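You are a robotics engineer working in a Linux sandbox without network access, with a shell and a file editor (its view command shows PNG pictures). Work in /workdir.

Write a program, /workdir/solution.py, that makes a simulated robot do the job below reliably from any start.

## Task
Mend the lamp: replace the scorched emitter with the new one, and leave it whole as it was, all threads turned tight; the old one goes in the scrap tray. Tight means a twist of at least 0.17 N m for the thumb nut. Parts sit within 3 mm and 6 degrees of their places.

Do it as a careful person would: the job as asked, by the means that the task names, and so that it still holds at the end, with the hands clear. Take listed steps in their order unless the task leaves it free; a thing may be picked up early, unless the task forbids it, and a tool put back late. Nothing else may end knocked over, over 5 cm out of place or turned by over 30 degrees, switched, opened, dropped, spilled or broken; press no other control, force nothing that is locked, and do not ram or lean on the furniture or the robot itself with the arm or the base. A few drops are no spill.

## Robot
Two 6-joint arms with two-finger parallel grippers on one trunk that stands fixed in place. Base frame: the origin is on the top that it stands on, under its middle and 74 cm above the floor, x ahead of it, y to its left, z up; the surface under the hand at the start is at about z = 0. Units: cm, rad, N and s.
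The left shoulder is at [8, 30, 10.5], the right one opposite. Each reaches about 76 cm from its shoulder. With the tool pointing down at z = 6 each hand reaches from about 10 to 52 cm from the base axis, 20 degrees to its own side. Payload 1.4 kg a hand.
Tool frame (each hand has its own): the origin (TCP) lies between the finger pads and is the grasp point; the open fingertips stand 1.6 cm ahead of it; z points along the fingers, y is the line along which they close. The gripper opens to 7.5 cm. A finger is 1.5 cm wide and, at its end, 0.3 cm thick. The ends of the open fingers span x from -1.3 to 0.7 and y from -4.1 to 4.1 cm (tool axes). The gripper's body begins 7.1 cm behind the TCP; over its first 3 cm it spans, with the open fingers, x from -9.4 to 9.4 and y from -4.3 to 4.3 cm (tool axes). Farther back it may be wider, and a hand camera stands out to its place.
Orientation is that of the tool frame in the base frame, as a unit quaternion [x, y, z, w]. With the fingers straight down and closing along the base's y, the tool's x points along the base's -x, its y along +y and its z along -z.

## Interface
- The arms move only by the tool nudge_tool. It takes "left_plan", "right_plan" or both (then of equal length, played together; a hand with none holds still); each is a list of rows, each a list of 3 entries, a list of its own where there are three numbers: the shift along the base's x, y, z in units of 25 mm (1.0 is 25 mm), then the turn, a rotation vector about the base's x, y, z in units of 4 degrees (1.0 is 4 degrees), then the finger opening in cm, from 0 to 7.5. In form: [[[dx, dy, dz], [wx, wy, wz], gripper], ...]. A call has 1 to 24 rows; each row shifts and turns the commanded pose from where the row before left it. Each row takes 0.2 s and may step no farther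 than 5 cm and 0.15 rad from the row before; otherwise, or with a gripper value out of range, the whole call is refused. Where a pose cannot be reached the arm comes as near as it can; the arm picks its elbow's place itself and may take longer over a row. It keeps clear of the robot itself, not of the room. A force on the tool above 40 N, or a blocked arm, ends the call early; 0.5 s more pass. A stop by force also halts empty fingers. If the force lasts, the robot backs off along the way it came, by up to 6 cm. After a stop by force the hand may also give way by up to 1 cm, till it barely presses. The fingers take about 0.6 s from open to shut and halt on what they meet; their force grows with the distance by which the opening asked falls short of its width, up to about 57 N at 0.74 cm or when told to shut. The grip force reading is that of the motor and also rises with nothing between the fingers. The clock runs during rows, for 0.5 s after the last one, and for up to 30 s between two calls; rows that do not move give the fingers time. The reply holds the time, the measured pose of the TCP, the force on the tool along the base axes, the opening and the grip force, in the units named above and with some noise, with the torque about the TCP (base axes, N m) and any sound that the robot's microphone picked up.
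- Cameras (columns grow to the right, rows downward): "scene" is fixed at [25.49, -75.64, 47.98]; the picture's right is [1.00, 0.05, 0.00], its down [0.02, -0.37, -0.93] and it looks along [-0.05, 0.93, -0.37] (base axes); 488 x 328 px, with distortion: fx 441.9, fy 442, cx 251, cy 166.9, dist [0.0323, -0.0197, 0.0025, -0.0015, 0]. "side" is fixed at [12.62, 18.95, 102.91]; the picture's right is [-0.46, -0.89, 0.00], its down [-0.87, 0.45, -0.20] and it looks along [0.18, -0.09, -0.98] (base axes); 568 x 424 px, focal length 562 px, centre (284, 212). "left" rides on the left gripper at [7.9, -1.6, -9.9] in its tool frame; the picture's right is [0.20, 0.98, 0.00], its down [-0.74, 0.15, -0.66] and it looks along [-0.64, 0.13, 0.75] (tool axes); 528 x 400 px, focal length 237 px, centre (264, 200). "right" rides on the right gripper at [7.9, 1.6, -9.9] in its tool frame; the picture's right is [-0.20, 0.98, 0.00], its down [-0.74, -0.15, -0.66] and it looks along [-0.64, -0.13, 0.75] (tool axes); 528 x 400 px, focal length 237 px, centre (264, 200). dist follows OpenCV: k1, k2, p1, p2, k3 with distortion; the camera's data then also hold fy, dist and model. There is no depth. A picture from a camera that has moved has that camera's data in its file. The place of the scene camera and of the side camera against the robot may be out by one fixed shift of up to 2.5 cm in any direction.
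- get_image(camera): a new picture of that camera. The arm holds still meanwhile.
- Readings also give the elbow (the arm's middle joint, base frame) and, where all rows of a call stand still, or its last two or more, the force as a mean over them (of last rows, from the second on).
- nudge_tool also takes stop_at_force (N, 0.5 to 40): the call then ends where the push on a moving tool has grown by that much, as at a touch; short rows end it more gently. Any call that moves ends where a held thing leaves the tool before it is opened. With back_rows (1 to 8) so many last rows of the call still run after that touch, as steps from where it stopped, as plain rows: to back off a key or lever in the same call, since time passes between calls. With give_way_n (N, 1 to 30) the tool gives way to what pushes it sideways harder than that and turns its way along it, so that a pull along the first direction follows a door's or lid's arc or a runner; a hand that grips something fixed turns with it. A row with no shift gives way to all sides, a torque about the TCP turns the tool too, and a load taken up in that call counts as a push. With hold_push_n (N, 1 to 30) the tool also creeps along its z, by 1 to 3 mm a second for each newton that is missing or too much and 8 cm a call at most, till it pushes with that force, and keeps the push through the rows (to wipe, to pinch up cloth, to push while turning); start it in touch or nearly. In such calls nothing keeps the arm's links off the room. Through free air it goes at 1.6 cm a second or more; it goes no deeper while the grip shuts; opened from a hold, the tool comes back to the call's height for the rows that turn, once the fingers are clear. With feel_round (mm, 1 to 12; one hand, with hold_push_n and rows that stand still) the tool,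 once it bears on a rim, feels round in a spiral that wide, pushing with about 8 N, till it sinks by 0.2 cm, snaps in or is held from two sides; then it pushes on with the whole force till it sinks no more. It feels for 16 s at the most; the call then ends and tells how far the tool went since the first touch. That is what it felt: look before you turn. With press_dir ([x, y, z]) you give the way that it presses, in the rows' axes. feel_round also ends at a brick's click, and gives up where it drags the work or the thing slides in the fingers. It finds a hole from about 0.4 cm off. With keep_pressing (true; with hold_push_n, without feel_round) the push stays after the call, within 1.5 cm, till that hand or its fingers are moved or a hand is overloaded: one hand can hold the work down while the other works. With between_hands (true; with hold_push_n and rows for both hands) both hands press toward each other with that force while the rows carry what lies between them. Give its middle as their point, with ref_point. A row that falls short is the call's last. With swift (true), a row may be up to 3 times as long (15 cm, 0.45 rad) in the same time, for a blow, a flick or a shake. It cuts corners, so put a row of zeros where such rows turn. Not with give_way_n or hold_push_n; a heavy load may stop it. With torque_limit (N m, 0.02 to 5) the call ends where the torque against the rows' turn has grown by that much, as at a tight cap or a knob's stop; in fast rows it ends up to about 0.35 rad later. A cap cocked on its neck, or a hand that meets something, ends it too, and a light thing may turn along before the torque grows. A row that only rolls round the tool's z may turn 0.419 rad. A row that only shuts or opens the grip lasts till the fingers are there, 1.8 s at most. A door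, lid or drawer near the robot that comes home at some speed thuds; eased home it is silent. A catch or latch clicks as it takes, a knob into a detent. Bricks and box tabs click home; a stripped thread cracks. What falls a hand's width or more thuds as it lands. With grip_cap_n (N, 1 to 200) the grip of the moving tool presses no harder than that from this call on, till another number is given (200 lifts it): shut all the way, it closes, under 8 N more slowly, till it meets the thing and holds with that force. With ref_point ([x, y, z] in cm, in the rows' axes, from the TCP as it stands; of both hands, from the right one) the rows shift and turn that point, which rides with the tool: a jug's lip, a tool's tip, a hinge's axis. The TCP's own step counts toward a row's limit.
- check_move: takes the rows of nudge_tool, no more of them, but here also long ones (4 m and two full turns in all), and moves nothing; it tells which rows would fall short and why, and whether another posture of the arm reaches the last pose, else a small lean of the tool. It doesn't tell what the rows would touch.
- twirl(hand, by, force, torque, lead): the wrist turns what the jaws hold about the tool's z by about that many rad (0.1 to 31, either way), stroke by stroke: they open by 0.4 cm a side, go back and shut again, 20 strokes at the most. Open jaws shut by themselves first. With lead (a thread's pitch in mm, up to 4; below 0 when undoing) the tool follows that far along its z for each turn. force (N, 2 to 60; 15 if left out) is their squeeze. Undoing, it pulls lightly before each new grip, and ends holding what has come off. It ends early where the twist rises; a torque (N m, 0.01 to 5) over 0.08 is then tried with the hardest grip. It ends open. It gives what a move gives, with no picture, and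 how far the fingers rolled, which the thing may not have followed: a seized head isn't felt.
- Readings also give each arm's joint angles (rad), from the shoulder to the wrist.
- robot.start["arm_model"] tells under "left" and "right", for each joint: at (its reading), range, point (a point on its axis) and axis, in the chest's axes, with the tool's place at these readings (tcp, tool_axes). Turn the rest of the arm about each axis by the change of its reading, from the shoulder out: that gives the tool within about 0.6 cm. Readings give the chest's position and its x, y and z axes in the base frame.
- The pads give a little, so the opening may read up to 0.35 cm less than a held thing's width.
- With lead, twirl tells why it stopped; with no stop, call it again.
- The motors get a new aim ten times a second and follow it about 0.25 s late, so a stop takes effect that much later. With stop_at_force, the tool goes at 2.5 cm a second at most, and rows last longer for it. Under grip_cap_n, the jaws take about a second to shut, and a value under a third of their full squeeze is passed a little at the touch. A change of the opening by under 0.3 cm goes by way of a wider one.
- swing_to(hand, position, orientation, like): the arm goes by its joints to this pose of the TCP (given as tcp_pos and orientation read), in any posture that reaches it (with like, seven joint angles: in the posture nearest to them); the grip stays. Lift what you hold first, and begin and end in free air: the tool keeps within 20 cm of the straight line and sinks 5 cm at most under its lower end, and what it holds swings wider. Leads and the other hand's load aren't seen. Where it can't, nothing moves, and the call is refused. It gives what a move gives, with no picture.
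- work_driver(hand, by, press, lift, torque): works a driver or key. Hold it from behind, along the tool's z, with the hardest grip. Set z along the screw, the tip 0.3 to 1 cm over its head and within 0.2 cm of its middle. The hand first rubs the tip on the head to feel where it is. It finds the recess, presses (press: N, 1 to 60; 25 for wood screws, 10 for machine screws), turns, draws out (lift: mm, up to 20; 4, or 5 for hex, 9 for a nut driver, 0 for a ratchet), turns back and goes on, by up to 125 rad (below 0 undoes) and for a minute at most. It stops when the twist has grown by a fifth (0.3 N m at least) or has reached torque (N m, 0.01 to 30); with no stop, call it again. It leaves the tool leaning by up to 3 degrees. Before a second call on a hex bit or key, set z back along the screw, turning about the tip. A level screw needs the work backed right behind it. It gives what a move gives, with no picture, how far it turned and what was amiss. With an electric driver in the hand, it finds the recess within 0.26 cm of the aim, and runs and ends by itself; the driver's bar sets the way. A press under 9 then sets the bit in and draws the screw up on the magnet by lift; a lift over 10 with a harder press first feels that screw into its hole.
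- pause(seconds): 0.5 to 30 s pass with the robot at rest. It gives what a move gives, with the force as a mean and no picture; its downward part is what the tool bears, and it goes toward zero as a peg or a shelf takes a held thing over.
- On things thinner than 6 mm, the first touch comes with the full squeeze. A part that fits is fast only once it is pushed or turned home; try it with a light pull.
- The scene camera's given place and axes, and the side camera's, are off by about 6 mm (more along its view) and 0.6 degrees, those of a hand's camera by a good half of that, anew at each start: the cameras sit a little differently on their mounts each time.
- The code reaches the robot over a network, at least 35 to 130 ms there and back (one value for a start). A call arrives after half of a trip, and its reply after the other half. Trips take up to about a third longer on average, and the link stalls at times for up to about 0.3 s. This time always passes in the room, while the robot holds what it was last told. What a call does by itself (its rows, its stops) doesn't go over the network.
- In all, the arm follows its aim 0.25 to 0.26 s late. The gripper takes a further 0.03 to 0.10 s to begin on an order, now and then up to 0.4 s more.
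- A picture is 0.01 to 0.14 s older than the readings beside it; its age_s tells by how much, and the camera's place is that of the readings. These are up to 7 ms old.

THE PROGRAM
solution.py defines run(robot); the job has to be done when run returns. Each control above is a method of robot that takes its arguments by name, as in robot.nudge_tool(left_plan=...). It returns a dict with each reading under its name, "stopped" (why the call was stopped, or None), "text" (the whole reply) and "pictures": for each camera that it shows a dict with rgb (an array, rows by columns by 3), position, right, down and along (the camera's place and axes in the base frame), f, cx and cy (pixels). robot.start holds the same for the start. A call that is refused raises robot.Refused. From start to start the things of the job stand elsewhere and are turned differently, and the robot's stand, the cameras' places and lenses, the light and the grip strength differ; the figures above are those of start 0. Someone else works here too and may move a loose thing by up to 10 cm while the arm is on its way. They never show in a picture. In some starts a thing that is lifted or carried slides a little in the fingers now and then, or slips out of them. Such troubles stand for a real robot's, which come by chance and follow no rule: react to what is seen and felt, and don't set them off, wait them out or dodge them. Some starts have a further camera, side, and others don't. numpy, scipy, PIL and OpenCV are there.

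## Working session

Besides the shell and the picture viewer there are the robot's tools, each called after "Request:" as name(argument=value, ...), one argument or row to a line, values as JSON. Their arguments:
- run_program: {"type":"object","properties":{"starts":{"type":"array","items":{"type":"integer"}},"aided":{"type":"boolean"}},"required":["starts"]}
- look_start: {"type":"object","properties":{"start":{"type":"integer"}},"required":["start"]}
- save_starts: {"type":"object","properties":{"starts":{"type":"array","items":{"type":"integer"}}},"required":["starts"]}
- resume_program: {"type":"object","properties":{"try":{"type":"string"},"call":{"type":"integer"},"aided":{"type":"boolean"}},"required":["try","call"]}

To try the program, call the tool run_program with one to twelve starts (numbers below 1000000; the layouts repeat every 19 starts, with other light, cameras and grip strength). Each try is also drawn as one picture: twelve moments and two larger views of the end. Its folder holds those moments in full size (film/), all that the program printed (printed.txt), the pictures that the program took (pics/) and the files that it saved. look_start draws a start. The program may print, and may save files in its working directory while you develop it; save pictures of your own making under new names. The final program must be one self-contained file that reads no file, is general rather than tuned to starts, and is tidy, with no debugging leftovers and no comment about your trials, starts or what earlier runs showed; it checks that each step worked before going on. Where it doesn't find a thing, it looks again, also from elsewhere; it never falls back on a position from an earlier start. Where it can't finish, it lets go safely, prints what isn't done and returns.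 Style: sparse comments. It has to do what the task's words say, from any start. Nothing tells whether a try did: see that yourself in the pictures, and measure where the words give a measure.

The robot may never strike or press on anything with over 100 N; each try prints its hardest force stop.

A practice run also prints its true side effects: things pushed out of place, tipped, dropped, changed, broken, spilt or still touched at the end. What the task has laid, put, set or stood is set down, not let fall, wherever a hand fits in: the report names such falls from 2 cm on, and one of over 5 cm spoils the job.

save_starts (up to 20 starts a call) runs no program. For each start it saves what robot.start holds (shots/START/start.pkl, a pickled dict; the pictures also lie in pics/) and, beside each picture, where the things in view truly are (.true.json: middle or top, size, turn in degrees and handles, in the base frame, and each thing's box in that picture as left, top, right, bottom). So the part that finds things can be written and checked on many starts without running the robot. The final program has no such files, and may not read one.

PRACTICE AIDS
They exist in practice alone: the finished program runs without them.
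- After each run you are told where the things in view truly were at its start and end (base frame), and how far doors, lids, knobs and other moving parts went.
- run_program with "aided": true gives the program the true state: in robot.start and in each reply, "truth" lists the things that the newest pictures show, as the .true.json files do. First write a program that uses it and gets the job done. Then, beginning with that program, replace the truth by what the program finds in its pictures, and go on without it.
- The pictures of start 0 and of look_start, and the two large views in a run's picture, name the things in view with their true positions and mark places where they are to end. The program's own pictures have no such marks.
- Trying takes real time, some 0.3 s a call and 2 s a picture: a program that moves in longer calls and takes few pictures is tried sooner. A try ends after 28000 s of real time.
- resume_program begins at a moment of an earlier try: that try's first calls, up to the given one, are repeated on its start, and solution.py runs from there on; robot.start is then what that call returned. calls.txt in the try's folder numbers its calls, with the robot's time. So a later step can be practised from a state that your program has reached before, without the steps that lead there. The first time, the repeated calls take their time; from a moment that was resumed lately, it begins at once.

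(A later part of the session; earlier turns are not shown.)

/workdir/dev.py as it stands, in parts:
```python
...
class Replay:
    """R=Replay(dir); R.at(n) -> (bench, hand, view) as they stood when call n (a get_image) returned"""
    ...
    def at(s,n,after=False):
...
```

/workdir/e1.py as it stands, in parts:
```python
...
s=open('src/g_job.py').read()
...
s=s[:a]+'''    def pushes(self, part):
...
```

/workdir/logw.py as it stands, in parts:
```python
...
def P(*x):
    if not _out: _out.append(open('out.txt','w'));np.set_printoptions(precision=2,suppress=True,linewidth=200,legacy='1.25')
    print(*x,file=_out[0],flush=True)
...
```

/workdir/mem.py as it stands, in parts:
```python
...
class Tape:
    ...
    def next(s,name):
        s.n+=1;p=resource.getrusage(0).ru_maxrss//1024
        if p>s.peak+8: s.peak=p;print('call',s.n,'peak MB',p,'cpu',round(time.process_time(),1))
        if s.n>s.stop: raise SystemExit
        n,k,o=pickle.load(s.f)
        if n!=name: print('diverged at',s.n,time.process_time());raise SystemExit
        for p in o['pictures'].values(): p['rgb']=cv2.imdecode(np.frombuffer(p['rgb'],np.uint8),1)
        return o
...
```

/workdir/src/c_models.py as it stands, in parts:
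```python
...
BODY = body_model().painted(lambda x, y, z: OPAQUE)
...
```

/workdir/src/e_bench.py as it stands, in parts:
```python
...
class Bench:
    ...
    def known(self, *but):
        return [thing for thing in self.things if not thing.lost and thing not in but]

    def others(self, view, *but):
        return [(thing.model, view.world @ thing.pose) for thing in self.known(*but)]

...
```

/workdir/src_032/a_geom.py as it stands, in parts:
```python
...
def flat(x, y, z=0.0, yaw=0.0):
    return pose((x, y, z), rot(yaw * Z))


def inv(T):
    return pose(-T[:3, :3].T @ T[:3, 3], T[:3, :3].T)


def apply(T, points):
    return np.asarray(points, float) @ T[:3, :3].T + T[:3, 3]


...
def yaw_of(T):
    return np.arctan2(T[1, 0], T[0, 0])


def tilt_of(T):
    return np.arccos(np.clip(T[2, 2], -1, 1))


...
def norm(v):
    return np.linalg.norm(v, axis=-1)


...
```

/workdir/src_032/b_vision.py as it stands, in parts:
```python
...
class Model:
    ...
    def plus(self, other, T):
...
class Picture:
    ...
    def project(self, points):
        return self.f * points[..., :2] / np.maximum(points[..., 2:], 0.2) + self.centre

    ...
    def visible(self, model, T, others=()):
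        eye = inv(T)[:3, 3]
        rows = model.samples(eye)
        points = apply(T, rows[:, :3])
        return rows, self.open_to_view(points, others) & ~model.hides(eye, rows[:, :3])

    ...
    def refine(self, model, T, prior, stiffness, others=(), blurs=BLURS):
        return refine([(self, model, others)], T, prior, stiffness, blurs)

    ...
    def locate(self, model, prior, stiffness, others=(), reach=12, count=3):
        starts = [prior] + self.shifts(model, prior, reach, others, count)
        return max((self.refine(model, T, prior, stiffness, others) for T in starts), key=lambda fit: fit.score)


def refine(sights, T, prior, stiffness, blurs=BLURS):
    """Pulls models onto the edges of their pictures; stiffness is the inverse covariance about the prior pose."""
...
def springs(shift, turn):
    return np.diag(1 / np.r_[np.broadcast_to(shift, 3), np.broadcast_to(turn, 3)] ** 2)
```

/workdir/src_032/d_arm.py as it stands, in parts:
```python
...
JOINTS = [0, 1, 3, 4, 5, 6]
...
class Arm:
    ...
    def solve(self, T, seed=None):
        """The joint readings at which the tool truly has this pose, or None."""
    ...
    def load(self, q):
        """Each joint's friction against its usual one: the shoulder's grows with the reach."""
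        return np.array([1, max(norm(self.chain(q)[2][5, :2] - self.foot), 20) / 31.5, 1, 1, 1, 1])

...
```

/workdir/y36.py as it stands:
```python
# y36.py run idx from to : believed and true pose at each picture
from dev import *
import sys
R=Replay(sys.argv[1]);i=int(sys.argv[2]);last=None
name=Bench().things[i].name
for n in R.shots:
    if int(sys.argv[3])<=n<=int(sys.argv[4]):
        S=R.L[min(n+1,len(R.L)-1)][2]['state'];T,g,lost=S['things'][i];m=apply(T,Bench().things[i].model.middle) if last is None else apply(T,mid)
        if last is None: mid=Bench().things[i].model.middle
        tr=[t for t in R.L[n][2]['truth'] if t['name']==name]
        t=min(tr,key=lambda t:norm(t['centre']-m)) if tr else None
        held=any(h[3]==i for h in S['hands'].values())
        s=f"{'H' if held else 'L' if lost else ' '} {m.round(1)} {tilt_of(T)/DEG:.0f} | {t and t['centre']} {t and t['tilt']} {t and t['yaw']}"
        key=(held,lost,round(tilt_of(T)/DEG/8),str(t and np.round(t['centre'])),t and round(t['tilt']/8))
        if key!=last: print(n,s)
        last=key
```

```bash
cd /workdir && cat > y55.py <<'E'
from dev import *
import glob,pickle
np.set_printoptions(precision=3,suppress=True,legacy='1.25',linewidth=170)
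def samp(v,P): return cv2.remap(v.rgb,v.project(P).astype(np.float32)[None],None,cv2.INTER_LINEAR)[0]
rows=[]
for d in sorted(glob.glob('runs/02[578]*')+glob.glob('runs/03*')):
    try: R=Replay(d[5:])
    except Exception: continue
    for n in R.shots:
        S=R.L[min(n+1,len(R.L)-1)][2]['state']
        if not S or not any(h[3]==2 for h in S['hands'].values()): continue
        t=[t['tilt'] for t in R.L[n][2]['truth'] if t['name']=='window frame'] if 'truth' in R.L[n][2] else [0]
        if not t or 15<t[0]<165: continue
        if norm(S['things'][2][0][:2,3]-S['things'][0][0][:2,3])<3: continue
        b,h,v=R.at(n,True);g=b.frame.grip
        if tilt_of(g)<2.8: continue
        T=h.mount@inv(g);eye=inv(T)[:3,3];a0=np.arctan2(-eye[1],-eye[0])
        A=a0+np.linspace(-.7,.7,30)
        W=[np.log(np.mean(samp(v,apply(T,np.c_[1.5*np.cos(A),1.5*np.sin(A),0*A+z])),0)+4) for z in (.3,.5,.7)]
        face=np.log(np.median(samp(v,apply(T,np.c_[2*np.cos(A),2*np.sin(A),0*A+1])),0)+4)
        fing=np.log(np.median(v.rgb[v.blind>0],0)+4)
        rows.append((d[5:],n,t[0]>90,np.array(W+[face,fing])))
pickle.dump(rows,open('wall.pkl','wb'))
E
python y55.py; cat > y56.py <<'E'
import pickle,numpy as np
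np.set_printoptions(precision=3,suppress=True,linewidth=170)
rows=pickle.load(open('wall.pkl','rb'));y=np.array([r[2] for r in rows]);A=np.array([r[3] for r in rows]);print(len(y),y.sum())
for k in ([0],[1],[2],[0,1,2]):
    D=A[:,k].mean(1)-A[:,3];blue,red,dark=D[:,2]-D[:,1],D[:,0]-D[:,1],D[:,1]
    print(k,np.percentile(blue[~y],[0,2,10,50,100]),np.percentile(blue[y],[0,50,90,98,100]))
    F=np.c_[blue,red,dark];C=np.cov(F[y].T)+np.cov(F[~y].T);w=np.linalg.solve(C,F[~y].mean(0)-F[y].mean(0));w/=w[0];s=F@w
    print('   ',w,np.percentile(s[~y],[0,2,10,50,100]),np.percentile(s[y],[0,50,90,98,100]))
print([(rows[i][:2],s[i].round(3)) for i in np.flatnonzero(~y)[np.argsort(s[~y])[:5]]])
print([(rows[i][:2],s[i].round(3)) for i in np.flatnonzero(y)[np.argsort(-s[y])[:5]]])
E
python y56.py
```

```text
148 48
[0] [0.089 0.09  0.099 0.122 0.166] [0.035 0.076 0.097 0.102 0.109]
    [ 1.     0.178 -0.047] [0.062 0.076 0.082 0.102 0.142] [-0.007  0.047  0.069  0.075  0.091]
[1] [0.088 0.09  0.098 0.121 0.157] [-0.012  0.052  0.072  0.077  0.08 ]
    [ 1.     0.195 -0.049] [0.061 0.067 0.076 0.097 0.138] [-0.051  0.004  0.033  0.044  0.054]
[2] [0.071 0.076 0.085 0.107 0.154] [-0.019  0.047  0.067  0.075  0.083]
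    [ 1.     0.214 -0.05 ] [0.039 0.052 0.059 0.078 0.126] [-0.061 -0.004  0.022  0.038  0.047]
[0, 1, 2] [0.085 0.087 0.092 0.117 0.159] [0.001 0.057 0.08  0.084 0.086]
    [ 1.     0.201 -0.049] [0.057 0.063 0.073 0.09  0.135] [-0.042  0.014  0.041  0.052  0.063]
[(('033_start308', 377), np.float64(0.057)), (('025_start116', 142), np.float64(0.058)), (('027_start210', 138), np.float64(0.063)), (('033_start305', 365), np.float64(0.066)), (('027_start206', 209), np.float64(0.067))]
[(('033_start302', 406), np.float64(0.063)), (('033_start302', 390), np.float64(0.051)), (('033_start306', 471), np.float64(0.046)), (('033_start300', 480), np.float64(0.044)), (('033_start300', 482), np.float64(0.042))]
```

```bash
cd /workdir && for x in "302 300 356" "305 277 321" "305 325 365" "306 314 365" "306 386 418" "300 428 480"; do set -- $x; echo == $1; python y36.py 033_start$1 2 $2 $3 | head -7;  awk -v a=$2 -v b=$3 '$1>=a && $1<b && ($3=="held"||$3=="down"||$3=="grip")' runs/033_start$1/out.txt | cut -c1-90 | head -7; done
```

```text
== 302
301   [25.1 13.6  1.2] 156 | [23.9, 13.4, 1.3] 157 -64.0
314 H [24.8 13.4  2.6] 158 | [23.3, 13.3, 2.7] 158 -63.0
316 H [15.9  2.4  3.3] 179 | [14.3, 2.4, 3.2] 178 -97.0
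320   [16.   1.8  0.5] 180 | [14.4, 2.0, 0.5] 180 -97.0
327 H [15.7  2.3  1.8] 179 | [14.1, 2.5, 1.6] 179 -97.0
329 H [16.1  2.1  3.4] 180 | [14.5, 2.1, 3.2] 179 -97.0
333   [16.   1.5  0.5] 180 | None None None
305 653 grip window frame 2.56 1.4 [25.06 14.38  2.9 ] -1.1 0.91
314 670 held [-0.    0.34 -0.22] 136.2
317 683 down 0.08 0.5
320 686 grip window frame 2.29 1.4 [16.05  2.54  1.73] -1.69 0.84
327 692 held [0.   0.39 0.29] 132.1
330 703 down 0.15 0.5
333 706 grip window frame 2.29 1.4 [16.08  2.23  1.73] -1.68 0.84
== 305
278   [ 32.3 -11.5   8.7] 76 | [29.0, -8.3, 3.7] 46 0.0
280   [29.9 -8.8  3.7] 135 | [29.0, -8.3, 3.7] 46 0.0
291 H [29.9 -8.5  4.9] 135 | [29.1, -8.2, 4.7] 46 0.0
294 H [ 22.2 -47.9   5.2] 154 | [21.7, -47.6, 4.9] 27 3.0
298   [ 22.4 -47.9   1.1] 159 | [22.2, -47.4, 0.5] 0 4.0
310   [ 22.9 -47.8   0.5] 0 | [22.2, -47.4, 0.5] 0 4.0
321 H [ 22.8 -47.8   1.9] 0 | [22.2, -47.4, 1.8] 0 4.0
282 620 grip window frame 2.51 1.4 [30.25 -8.74  5.53] -0.01 0.06
291 636 held [-0.01 -0.27  0.37] 130.8
295 654 down 0.25 0.5
298 657 grip window frame 2.42 1.4 [ 22.9  -47.82   2.51] 0.05 0.36
308 667 grip window frame 2.66 1.4 [ 21.71 -47.83   2.06] 0.06 0.84
312 677 grip window frame 0.4 1.4 [ 22.87 -47.85   1.8 ] 0.06 0.0
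== 305
326   [ 38.2 -10.    3.4] 62 | [38.8, -9.7, 3.5] 44 0.0
328   [ 39.7 -10.    3.7] 136 | [38.8, -9.7, 3.5] 44 0.0
355   [41.  -1.6  0.5] 0 | [40.0, -1.1, 0.5] 0 -31.0
365 H [40.8 -1.6  1.3] 1 | [39.9, -1.3, 1.2] 1 -31.0
330 712 grip window frame 2.01 1.4 [39.37 -9.95  5.05] -0.01 0.36
338 730 grip window frame 2.36 1.4 [39.5  -9.99  5.02] -0.0 0.42
344 737 grip window frame 2.76 1.4 [ 39.63 -10.15   5.02] -0.01 0.42
350 744 grip window frame 3.22 1.4 [39.56 -9.97  5.01] -0.0 0.36
358 778 grip window frame 0.37 1.4 [40.82 -1.47  2.07] 2.61 0.12
== 306
315   [21.5 -2.   1.3] 158 | [20.5, -1.7, 1.3] 158 -104.0
327 H [21.3 -1.8  2.5] 158 | [20.2, -1.8, 2.5] 158 -105.0
329 H [15.9  7.7  2.8] 179 | [14.8, 7.2, 2.5] 177 -79.0
333   [16.   7.3  0.5] 180 | [14.7, 7.2, 0.5] 180 -79.0
342 H [15.8  7.   1.8] 179 | [14.7, 7.0, 1.5] 179 -79.0
345 H [ 29.5 -42.6   7.1] 90 | [29.5, -41.1, 7.1] 102 -128.0
349   [ 29.9 -41.8   4.6] 90 | [27.0, -44.1, 0.5] 180 -129.0
319 707 grip window frame 2.71 0.7 [21.02 -5.01  2.81] 1.32 0.85
327 726 held [-0.03  2.3   0.1 ] 135.8
330 738 down 0.01 0.5
333 741 grip window frame 2.29 1.4 [16.14  6.52  1.73] 1.74 0.84
342 751 held [ 0.03 -0.45  0.43] 132.2
346 766 down -0.16 0.5
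349 769 grip window frame 0.81 1.4 [ 29.48 -42.33   5.88] 0.89 0.78
== 306
387   [25.5 -2.9  4. ] 132 | [24.5, -2.6, 4.0] 132 162.0
394   [25.7 -3.   4.1] 132 | [24.5, -2.6, 4.0] 132 162.0
398   [25.5 -2.8  4. ] 132 | [24.5, -2.6, 4.0] 132 162.0
402 H [25.2 -2.8  4.9] 133 | [24.3, -2.7, 5.1] 132 162.0
405 H [ 25.8 -42.4   7.5] 86 | [25.7, -41.1, 7.5] 97 24.0
409   [ 23.  -45.1   0.5] 0 | [22.6, -44.6, 0.5] 180 47.0
418 H [ 22.9 -45.2   1.8] 1 | [22.6, -44.6, 1.7] 180 47.0
391 869 grip window frame 2.45 1.4 [25.44 -3.14  5.29] 2.97 0.15
402 896 held [ 0.04 -0.25  0.58] 130.9
406 911 down -0.07 0.5
411 924 grip window frame 0.04 1.4 [ 23.02 -45.06   1.8 ] 0.81 0.0
== 300
429   [ 26.8 -10.5   0.9] 175 | [27.0, -9.5, 0.9] 172 -104.0
444 H [ 26.5 -10.6   2.2] 172 | [26.6, -9.8, 2.1] 172 -104.0
446 H [ 14.2 -10.1   3.5] 180 | [14.3, -9.5, 3.5] 179 -85.0
450   [ 14.  -10.    0.5] 180 | [14.1, -9.4, 0.5] 180 -85.0
459 H [ 13.8 -10.3   1.9] 179 | [13.9, -9.7, 1.8] 180 -85.0
461 H [ 27.5 -44.7   7. ] 84 | [28.8, -42.7, 6.9] 97 -129.0
465   [ 28.2 -43.9   4.6] 90 | [25.8, -45.7, 0.5] 180 -134.0
433 1001 grip window frame 2.48 0.7 [ 26.61 -11.13   2.26] 1.32 0.72
444 1021 held [-0.01 -0.31  0.4 ] 142.2
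447 1035 down -0.02 0.5
450 1038 grip window frame 2.29 1.4 [ 14.01 -10.72   1.73] 1.65 0.84
459 1046 held [-0.   -0.52  0.46] 132.1
462 1057 down -0.09 0.5
465 1061 grip window frame 0.82 1.4 [ 27.54 -44.57   5.65] -2.35 0.9
```

```bash
cd /workdir && cat > y57.py <<'E'
from dev import *
import glob,pickle,sys
rows=[]
for d in sorted(glob.glob('runs/03[23]*'))[int(sys.argv[1])::2]:
    R=Replay(d[5:]);lastq=np.zeros(6)
    c=[t['centre'] for t in R.st['truth'] if t['name']=='window frame'][0]
    for n in R.shots:
        S=R.L[min(n+1,len(R.L)-1)][2]['state']
        if not S or S['things'][0][0] is None: continue
        name=R.L[n][1]['camera'];q=np.array(next(x[2] for x in R.L[n::-1] if name+'_joint angles' in x[2])[name+'_joint angles'])[JOINTS]
        if abs(q-lastq).max()<.15: continue
        lastq=q;b,h,v=R.at(n,True)
        model,mounted=BODY,[t for t in b.known() if t.mounted]
        for t in mounted: model=model.plus(t.model,inv(b.lamp.pose)@t.pose)
        oth=b.others(v,b.lamp,*mounted);P=v.world@b.lamp.pose
        if v.visible(model,P,oth)[1].sum()<120 or norm(P[:3,3])>32: continue
        f=v.locate(model,P,springs(1.5,.1),oth,40,4)
        if f.support<.5: continue
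        f=v.refine(model,f.T,f.T,springs(1.5,.1),oth)
        Lt=flat(c[0],c[1],0,np.pi*round(yaw_of(b.lamp.pose)/np.pi))
        rows.append(dict(run=d[5:],n=n,q=h.q,T=Lt@inv(f.T)@h.mount,fT=f.T,cov=f.cov,sup=f.support,usual=h.usual_bias,name=name,mount=h.mount,Lt=Lt,Lb=b.lamp.pose))
    print(d,len(rows),flush=True)
pickle.dump(rows,open(f'bias{sys.argv[1]}.pkl','wb'))
E
(python y57.py 0 & python y57.py 1; wait) | tail -2
```

```text
runs/033_start309 649
runs/033_start308 669
```

```bash
cd /workdir && wc -l src/*.py && cat build.sh && cat logw.py && cat ed.py
```

```text
   132 src/a_geom.py
   288 src/b_vision.py
   120 src/c_models.py
   103 src/c_view.py
   184 src/d_arm.py
   243 src/e_bench.py
   163 src/f_hand.py
   576 src/g_job.py
   237 src/h_nuts.py
  2046 total
#!/bin/bash
# build.sh body.py : sources + logger + test body
cd /workdir; cat src/*.py logw.py $1 > solution.py
import zlib
class Logged:
    n=0;t=0
    def __init__(s,r):
        s._r=r;s.start=r.start;s.Refused=r.Refused;s.f=open('log.pkl','wb');s._w('start',{},r.start)
    def _w(s,n,k,o):
        import pickle
        o=dict(o);o['pictures']={c:{**p,'rgb':cv2.imencode('.png',p['rgb'])[1].tobytes()} for c,p in o.get('pictures',{}).items()}
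        o['state']=_state()
        pickle.dump((n,k,o),s.f);s.f.flush()
    def __getattr__(s,n):
        def f(**k):
            o=getattr(s._r,n)(**k);s._w(n,k,o);Logged.n+=1;Logged.t=o.get('time_s',Logged.t)
            if n!='get_image' and extra(o)[1:]: LOG('SAYS',extra(o)[1:])
            if Logged.t>LIMIT: raise KeyboardInterrupt('too long')
            return o
        return f
_out=[];_hands=[];LIMIT=2500
def _state():
    if not _hands: return None
    b=_hands[0].bench
    return dict(things=[(t.pose,t.grip,t.lost) for t in b.things],hands={h.name:(h.mount,h.usual_bias,h.bias,b.things.index(h.held) if h.held else None,h.opening) for h in _hands},bare=np.packbits(b.bare),fences=zlib.compress(b.fences.astype(np.uint8).tobytes()),flags=[(t.mounted,t.settled) for t in b.things],seen=np.packbits(b.seen))
def P(*x):
    if not _out: _out.append(open('out.txt','w'));np.set_printoptions(precision=2,suppress=True,linewidth=200,legacy='1.25')
    print(*x,file=_out[0],flush=True)
def LOG(*x): P(Logged.n,round(Logged.t),*x)
def WHY():
    import sys,traceback
    e=sys.exc_info()[1]
    return e if isinstance(e,Trouble) else 'BUG '+traceback.format_exc()
def extra(o): return [l for l in o['text'].split('\n') if not l.startswith(('left_','right_','chest','head pan','stops so','left joints','right joints'))]
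_init=Hand.__init__
def _init2(s,*a):
    _init(s,*a);_hands.append(s)
Hand.__init__=_init2
_run=run
def run(robot):
    import traceback,time
    try: _run(Logged(robot))
    except BaseException: P(traceback.format_exc());print('FAILED',traceback.format_exc()[-150:])
    P('cpu',time.process_time())
def sub(f,a,b,n=1):
    import glob
    f=glob.glob('/workdir/src/'+f+'*')[0]
    s=open(f).read();assert s.count(a)==n,(f,a,s.count(a));open(f,'w').write(s.replace(a,b))
```

```bash
cd /workdir && cat src/a_geom.py src/d_arm.py
```

```text
"""Replaces the scorched emitter of the UV lamp. Lengths in cm, angles in rad, poses as 4x4 matrices."""
import collections
import contextlib
import functools
import itertools

import cv2
import numpy as np
from scipy.optimize import least_squares
from scipy.spatial import ConvexHull
from scipy.spatial.distance import cdist
from scipy.spatial.transform import Rotation

DEG = np.pi / 180
X, Y, Z = np.eye(3)
RANDOM = np.random.default_rng(0)


# ---------------------------------------------------------------- geometry

def rot(vector):
    return cv2.Rodrigues(np.asarray(vector, float))[0]


def rotvec(R):
    return Rotation.from_matrix(R).as_rotvec()


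def pose(p=(0, 0, 0), R=np.eye(3)):
    T = np.eye(4)
    T[:3, :3], T[:3, 3] = R, p
    return T


def poses(points, rotations):
    shape = np.broadcast_shapes(points.shape[:-1], rotations.shape[:-2])
    T = np.zeros(shape + (4, 4), np.float32)
    T[..., :3, :3], T[..., :3, 3], T[..., 3, 3] = rotations, points, 1
    return T.reshape(-1, 4, 4)


def flat(x, y, z=0.0, yaw=0.0):
    return pose((x, y, z), rot(yaw * Z))


def inv(T):
    return pose(-T[:3, :3].T @ T[:3, 3], T[:3, :3].T)


def apply(T, points):
    return np.asarray(points, float) @ T[:3, :3].T + T[:3, 3]


def step(twist):
    return pose(twist[:3], rot(twist[3:]))


def twist_of(T):
    return np.r_[T[:3, 3], rotvec(T[:3, :3])]


def raised(T, height):
    return pose(height * Z) @ T


def yaw_of(T):
    return np.arctan2(T[1, 0], T[0, 0])


def tilt_of(T):
    return np.arccos(np.clip(T[2, 2], -1, 1))


def angle_between(a, b):
    return np.arccos(np.clip(unit(a) @ unit(b), -1, 1))


def swing(a, b):
    """The least turn, as a rotation vector, that takes direction a to direction b."""
    return unit(np.cross(a, b) + 1e-8 * Y) * angle_between(a, b)


def toward(angle):
    return np.array([np.cos(angle), np.sin(angle)])


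def wrap(angle):
    return (angle + np.pi) % (2 * np.pi) - np.pi


def unit(v):
    return v / np.maximum(np.linalg.norm(v, axis=-1, keepdims=True), 1e-9)


def norm(v):
    return np.linalg.norm(v, axis=-1)


def corners(low, high):
    return np.array(list(itertools.product(*zip(low, high))), float)


def grid(xs, ys):
    return np.stack(np.meshgrid(xs, ys, 0.0, indexing='ij'), axis=-1).reshape(-1, 3)


class Solid:
    """A convex body."""

    def __init__(self, points):
        self.points = np.asarray(points, float)
        hull = ConvexHull(self.points)
        planes = np.unique(hull.equations.round(6), axis=0)
        self.normals, self.offsets, self.faces = planes[:, :3], planes[:, 3], self.points[hull.simplices]

    def skin(self, spacing):
        """Points spread over the surface."""
        a, b, c = self.faces.transpose(1, 0, 2)
        area = np.cumsum(norm(np.cross(b - a, c - a)) / 2)
        which = np.searchsorted(area, np.arange(0, area[-1], spacing ** 2))
        return (self.faces[which] * RANDOM.dirichlet((1, 1, 1), len(which))[..., None]).sum(axis=1)

    def distance(self, points):
        return (points @ self.normals.T + self.offsets).max(axis=-1)

    def hides(self, eye, points, margin):
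        a = points @ self.normals.T + self.offsets - margin
        b = eye @ self.normals.T + self.offsets - margin
        t = a / np.where(abs(a - b) < 1e-9, 1e-9, a - b)
        enter = np.where(a > 0, np.where(b > 0, 9, t), 0).max(axis=1)
        leave = np.where((b > 0) & (a <= 0), t, 1).min(axis=1)
        return enter < leave


# ---------------------------------------------------------------- one arm

JOINTS = [0, 1, 3, 4, 5, 6]
DOWN = pose(R=np.diag([-1.0, 1.0, -1.0]))
# A joint rests under a command of SAG from its angle, and trails a moving command by DRAG.
SAG = np.array([0, -0.004, -0.002, -0.001, 0, 0])
DRAG = np.array([0.007, 0.019, 0.0165, 0.0135, 0.014, 0.013])
# A command held for one row moves a joint by KICK_GAIN times what it has beyond KICK.
KICK = np.array([0.014, 0.032, 0.026, 0.022, 0.020, 0.019])
KICK_GAIN = np.array([0.3, 0.65, 0.7, 0.38, 0.38, 0.42])


class Trouble(Exception):
    pass


def downward(p, heading, lean=0.0):
    """The fingers point down, the camera looks toward the heading; lean swings the fingertips that way."""
    return flat(*p, heading) @ pose(R=rot(-lean * Y)) @ DOWN


def heading_of(T):
    return np.arctan2(-T[0, 1], T[1, 1])


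class Arm:
    """Joint-wise control through the tool's rows, so that each joint's friction can be allowed for."""

    def __init__(self, robot, name):
        self.robot, self.name = robot, name
        self.side = 1 if name == 'left' else -1
        model, chest = robot.start['arm_model'][name], np.array(robot.start['chest position'])
        self.zero, self.limits = np.array(model['at'])[JOINTS], np.array(model['range'])[JOINTS]
        self.points, self.axes = np.array(model['point'])[JOINTS] + chest, unit(np.array(model['axis'])[JOINTS])
        self.home = pose(model['tcp'] + chest, Rotation.from_matrix(np.array(model['tool_axes']).T).as_matrix())
        self.foot = self.points[0, :2]
        self.bias = np.zeros(6)
        self.kick = {1: KICK.copy(), -1: KICK.copy()}
        self.read(robot.start)
        self.sent, self.opening = self.forward(self.q), min(self.gap, 7.5)
        self.mount = inv(Picture(robot.start['pictures'][name]).told) @ self.sent

    def read(self, reply):
        self.reply = reply
        self.q = np.array(reply[self.name + '_joint angles'])[JOINTS]
        self.gap = reply[self.name + '_finger_gap']
        return reply

    def chain(self, q):
        R, t, axes, points = np.eye(3), np.zeros(3), np.empty((6, 3)), np.empty((6, 3))
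        for i in range(6):
            axes[i], points[i] = R @ self.axes[i], R @ self.points[i] + t
            R = R @ rot(self.axes[i] * (q[i] - self.zero[i]))
            t = points[i] - R @ self.points[i]
        return pose(t, R) @ self.home, axes, points

    def forward(self, q):
        return self.chain(q)[0]

    def jacobian(self, q, point=(0, 0, 0)):
        T, axes, points = self.chain(q)
        return T, np.vstack([np.cross(axes, apply(T, point) - points).T, axes.T])

    def tool(self):
        return self.forward(self.q + self.bias)

    def bearing(self, p):
        return np.arctan2(p[1] - self.foot[1], p[0] - self.foot[0])

    def solve(self, T, seed=None):
        """The joint readings at which the tool truly has this pose, or None."""
        if seed is None:
            bearing = self.bearing(apply(T, apply(inv(self.home), self.points[5])))
            q = self.zero.copy()
            q[0] = bearing * np.sign(self.axes[0, 2])
            q[5] = wrap(heading_of(T) - bearing) * np.sign(self.axes[5, 2])
        else:
            q = seed + self.bias
        for _ in range(20):
            now, J = self.jacobian(q)
            miss = np.r_[T[:3, 3] - now[:3, 3], cv2.Rodrigues(T[:3, :3] @ now[:3, :3].T)[0].ravel()]
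            if abs(miss).max() < 1e-4:
                return q - self.bias
            change = np.linalg.solve(J.T @ J + 1e-9 * np.eye(6), J.T @ miss)
            q = q + change / max(1, abs(change).max() / 0.4)
        return None

    def room(self, q):
        """How far the joints are from their ends and the elbow from straight."""
        if q is None:
            return -1.0
        return min((q - self.limits[:, 0]).min(), (self.limits[:, 1] - q).min(), (q[2] - 0.3) / 2)

    def load(self, q):
        """Each joint's friction against its usual one: the shoulder's grows with the reach."""
        return np.array([1, max(norm(self.chain(q)[2][5, :2] - self.foot), 20) / 31.5, 1, 1, 1, 1])

    def send(self, commands, opening=None, **options):
        """Plays joint commands, one a row, after the fingers have gone to the opening."""
        rows, stride = [], 3 if options.get('swift') else 1
        if opening is not None:
            self.opening = float(np.clip(opening, 0, 7.5))
            rows.append([[0, 0, 0], [0, 0, 0], self.opening])
        for q in commands:
            T = self.forward(np.clip(q + SAG, self.limits[:, 0] + 0.02, self.limits[:, 1] - 0.02))
            shift, turn = T[:3, 3] - self.sent[:3, 3], rotvec(T[:3, :3] @ self.sent[:3, :3].T)
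            n = 1 + int(max(norm(shift) / 4.9, norm(turn) / 0.148) / stride)
            # The robot keeps its command to a tenth of a millimetre.
            shift = (shift / n).round(2)
            rows += [[(shift / 2.5).tolist(), (turn / DEG / 4 / n).tolist(), float(self.opening)]] * n
            self.sent = pose(self.sent[:3, 3] + n * shift, T[:3, :3])
        for i in range(0, len(rows), 24):
            try:
                reply = self.read(self.robot.nudge_tool(**{self.name + '_plan': rows[i:i + 24]}, **options))
                stop = reply['stopped'] or ('out of reach' in reply['text'] and 'the arm fell short')
            except self.robot.Refused as refusal:
                stop = f'a move was refused ({refusal})'
            if stop:
                self.relax()
                return {**self.reply, 'stopped': stop}
        return self.reply

    def relax(self):
        """Puts the command where the arm stands."""
        self.sent = self.forward(self.q + SAG)
        orientation = Rotation.from_matrix(self.sent[:3, :3]).as_quat()
        with contextlib.suppress(self.robot.Refused):
            self.read(self.robot.swing_to(hand=self.name, position=self.sent[:3, 3].tolist(),
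                                          orientation=orientation.tolist(), like=np.insert(self.q, 2, 0).tolist()))

    def fingers(self, opening, **options):
        return self.send([], opening, **options)

    def follow(self, path, rest=2, **options):
        commands, lead = [], np.zeros(6)
        for before, q in zip([self.q] + path, path):
            lead = np.clip(lead + (q - before) / 0.005, -1, 1)
            commands.append(q + DRAG * self.load(q) * lead)
        return self.send(commands + commands[-1:] * rest, **options)

    def between(self, A, B, pace=3.0):
        """Poses from A to B, round the arm's foot."""
        def spread(T):
            bearing, heading = self.bearing(T[:3, 3]), heading_of(T)
            lean = rotvec(rot(-heading * Z) @ (T @ DOWN)[:3, :3])
            return np.r_[bearing, norm(T[:2, 3] - self.foot), T[2, 3], bearing + wrap(heading - bearing), lean]
        a, b = spread(A), spread(B)
        n = 1 + int(max(norm(B[:3, 3] - A[:3, 3]) / pace, norm(b[3:] - a[3:]) / 0.13))
        return [flat(*(self.foot + v[1] * toward(v[0])), v[2], v[3]) @ pose(R=rot(v[4:])) @ DOWN
                for v in np.linspace(a, b, n + 1)[1:]]

    def move(self, *stops, pace=3.0, **options):
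        path, q = [], self.q
        for A, B in zip((self.tool(),) + stops, stops):
            for T in self.between(A, B, pace):
                q = self.solve(T, q)
                if q is None:
                    raise Trouble('a pose is out of reach')
                path.append(q)
        return self.follow(path, **options)

    def hop(self, change):
        """Moves each joint by a small angle: far ones by a held command, near ones by a short kick."""
        start, way, load = self.q, np.sign(change), self.load(self.q)
        far = abs(change) > np.array([0.007, 0.014, 0.014, 0.012, 0.012, 0.012])
        held = np.where(far, change + way * (DRAG * load + 0.002), 0)
        kick = np.where(far, held, way * load * np.where(way > 0, self.kick[1], self.kick[-1]) + change / KICK_GAIN)
        self.send([start + held] * (3 if far.any() else 1) + [start + kick, start + change])
        short = (start + change - self.q) * way / KICK_GAIN
        for i in np.flatnonzero((way != 0) & ~far):
            table = self.kick[int(way[i])]
            table[i] = np.clip(table[i] + 0.3 * np.clip(short[i], -0.012, 0.012), 0.55 * KICK[i], 1.8 * KICK[i])

    def correct(self, T, point=(0, 0, 0), height=0.15, lean=0.9 * DEG):
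        """One hop toward T. The wrist, which takes finer steps, alone places the point if height and lean allow."""
        now, J = self.jacobian(self.q + self.bias, point)
        miss = np.r_[apply(T, point) - apply(now, point), rotvec(T[:3, :3] @ now[:3, :3].T)]
        change = np.r_[0, 0, 0, np.linalg.solve(J[[0, 1, 5], 3:], miss[[0, 1, 5]])]
        left = miss - J @ change
        if abs(left[2]) > height or norm(left[3:5]) > lean:
            change = np.linalg.solve(J, miss)
        self.hop(np.where(abs(change) > (0.0015, 0.002, 0.002, 0.0008, 0.001, 0.003), change, 0))
```

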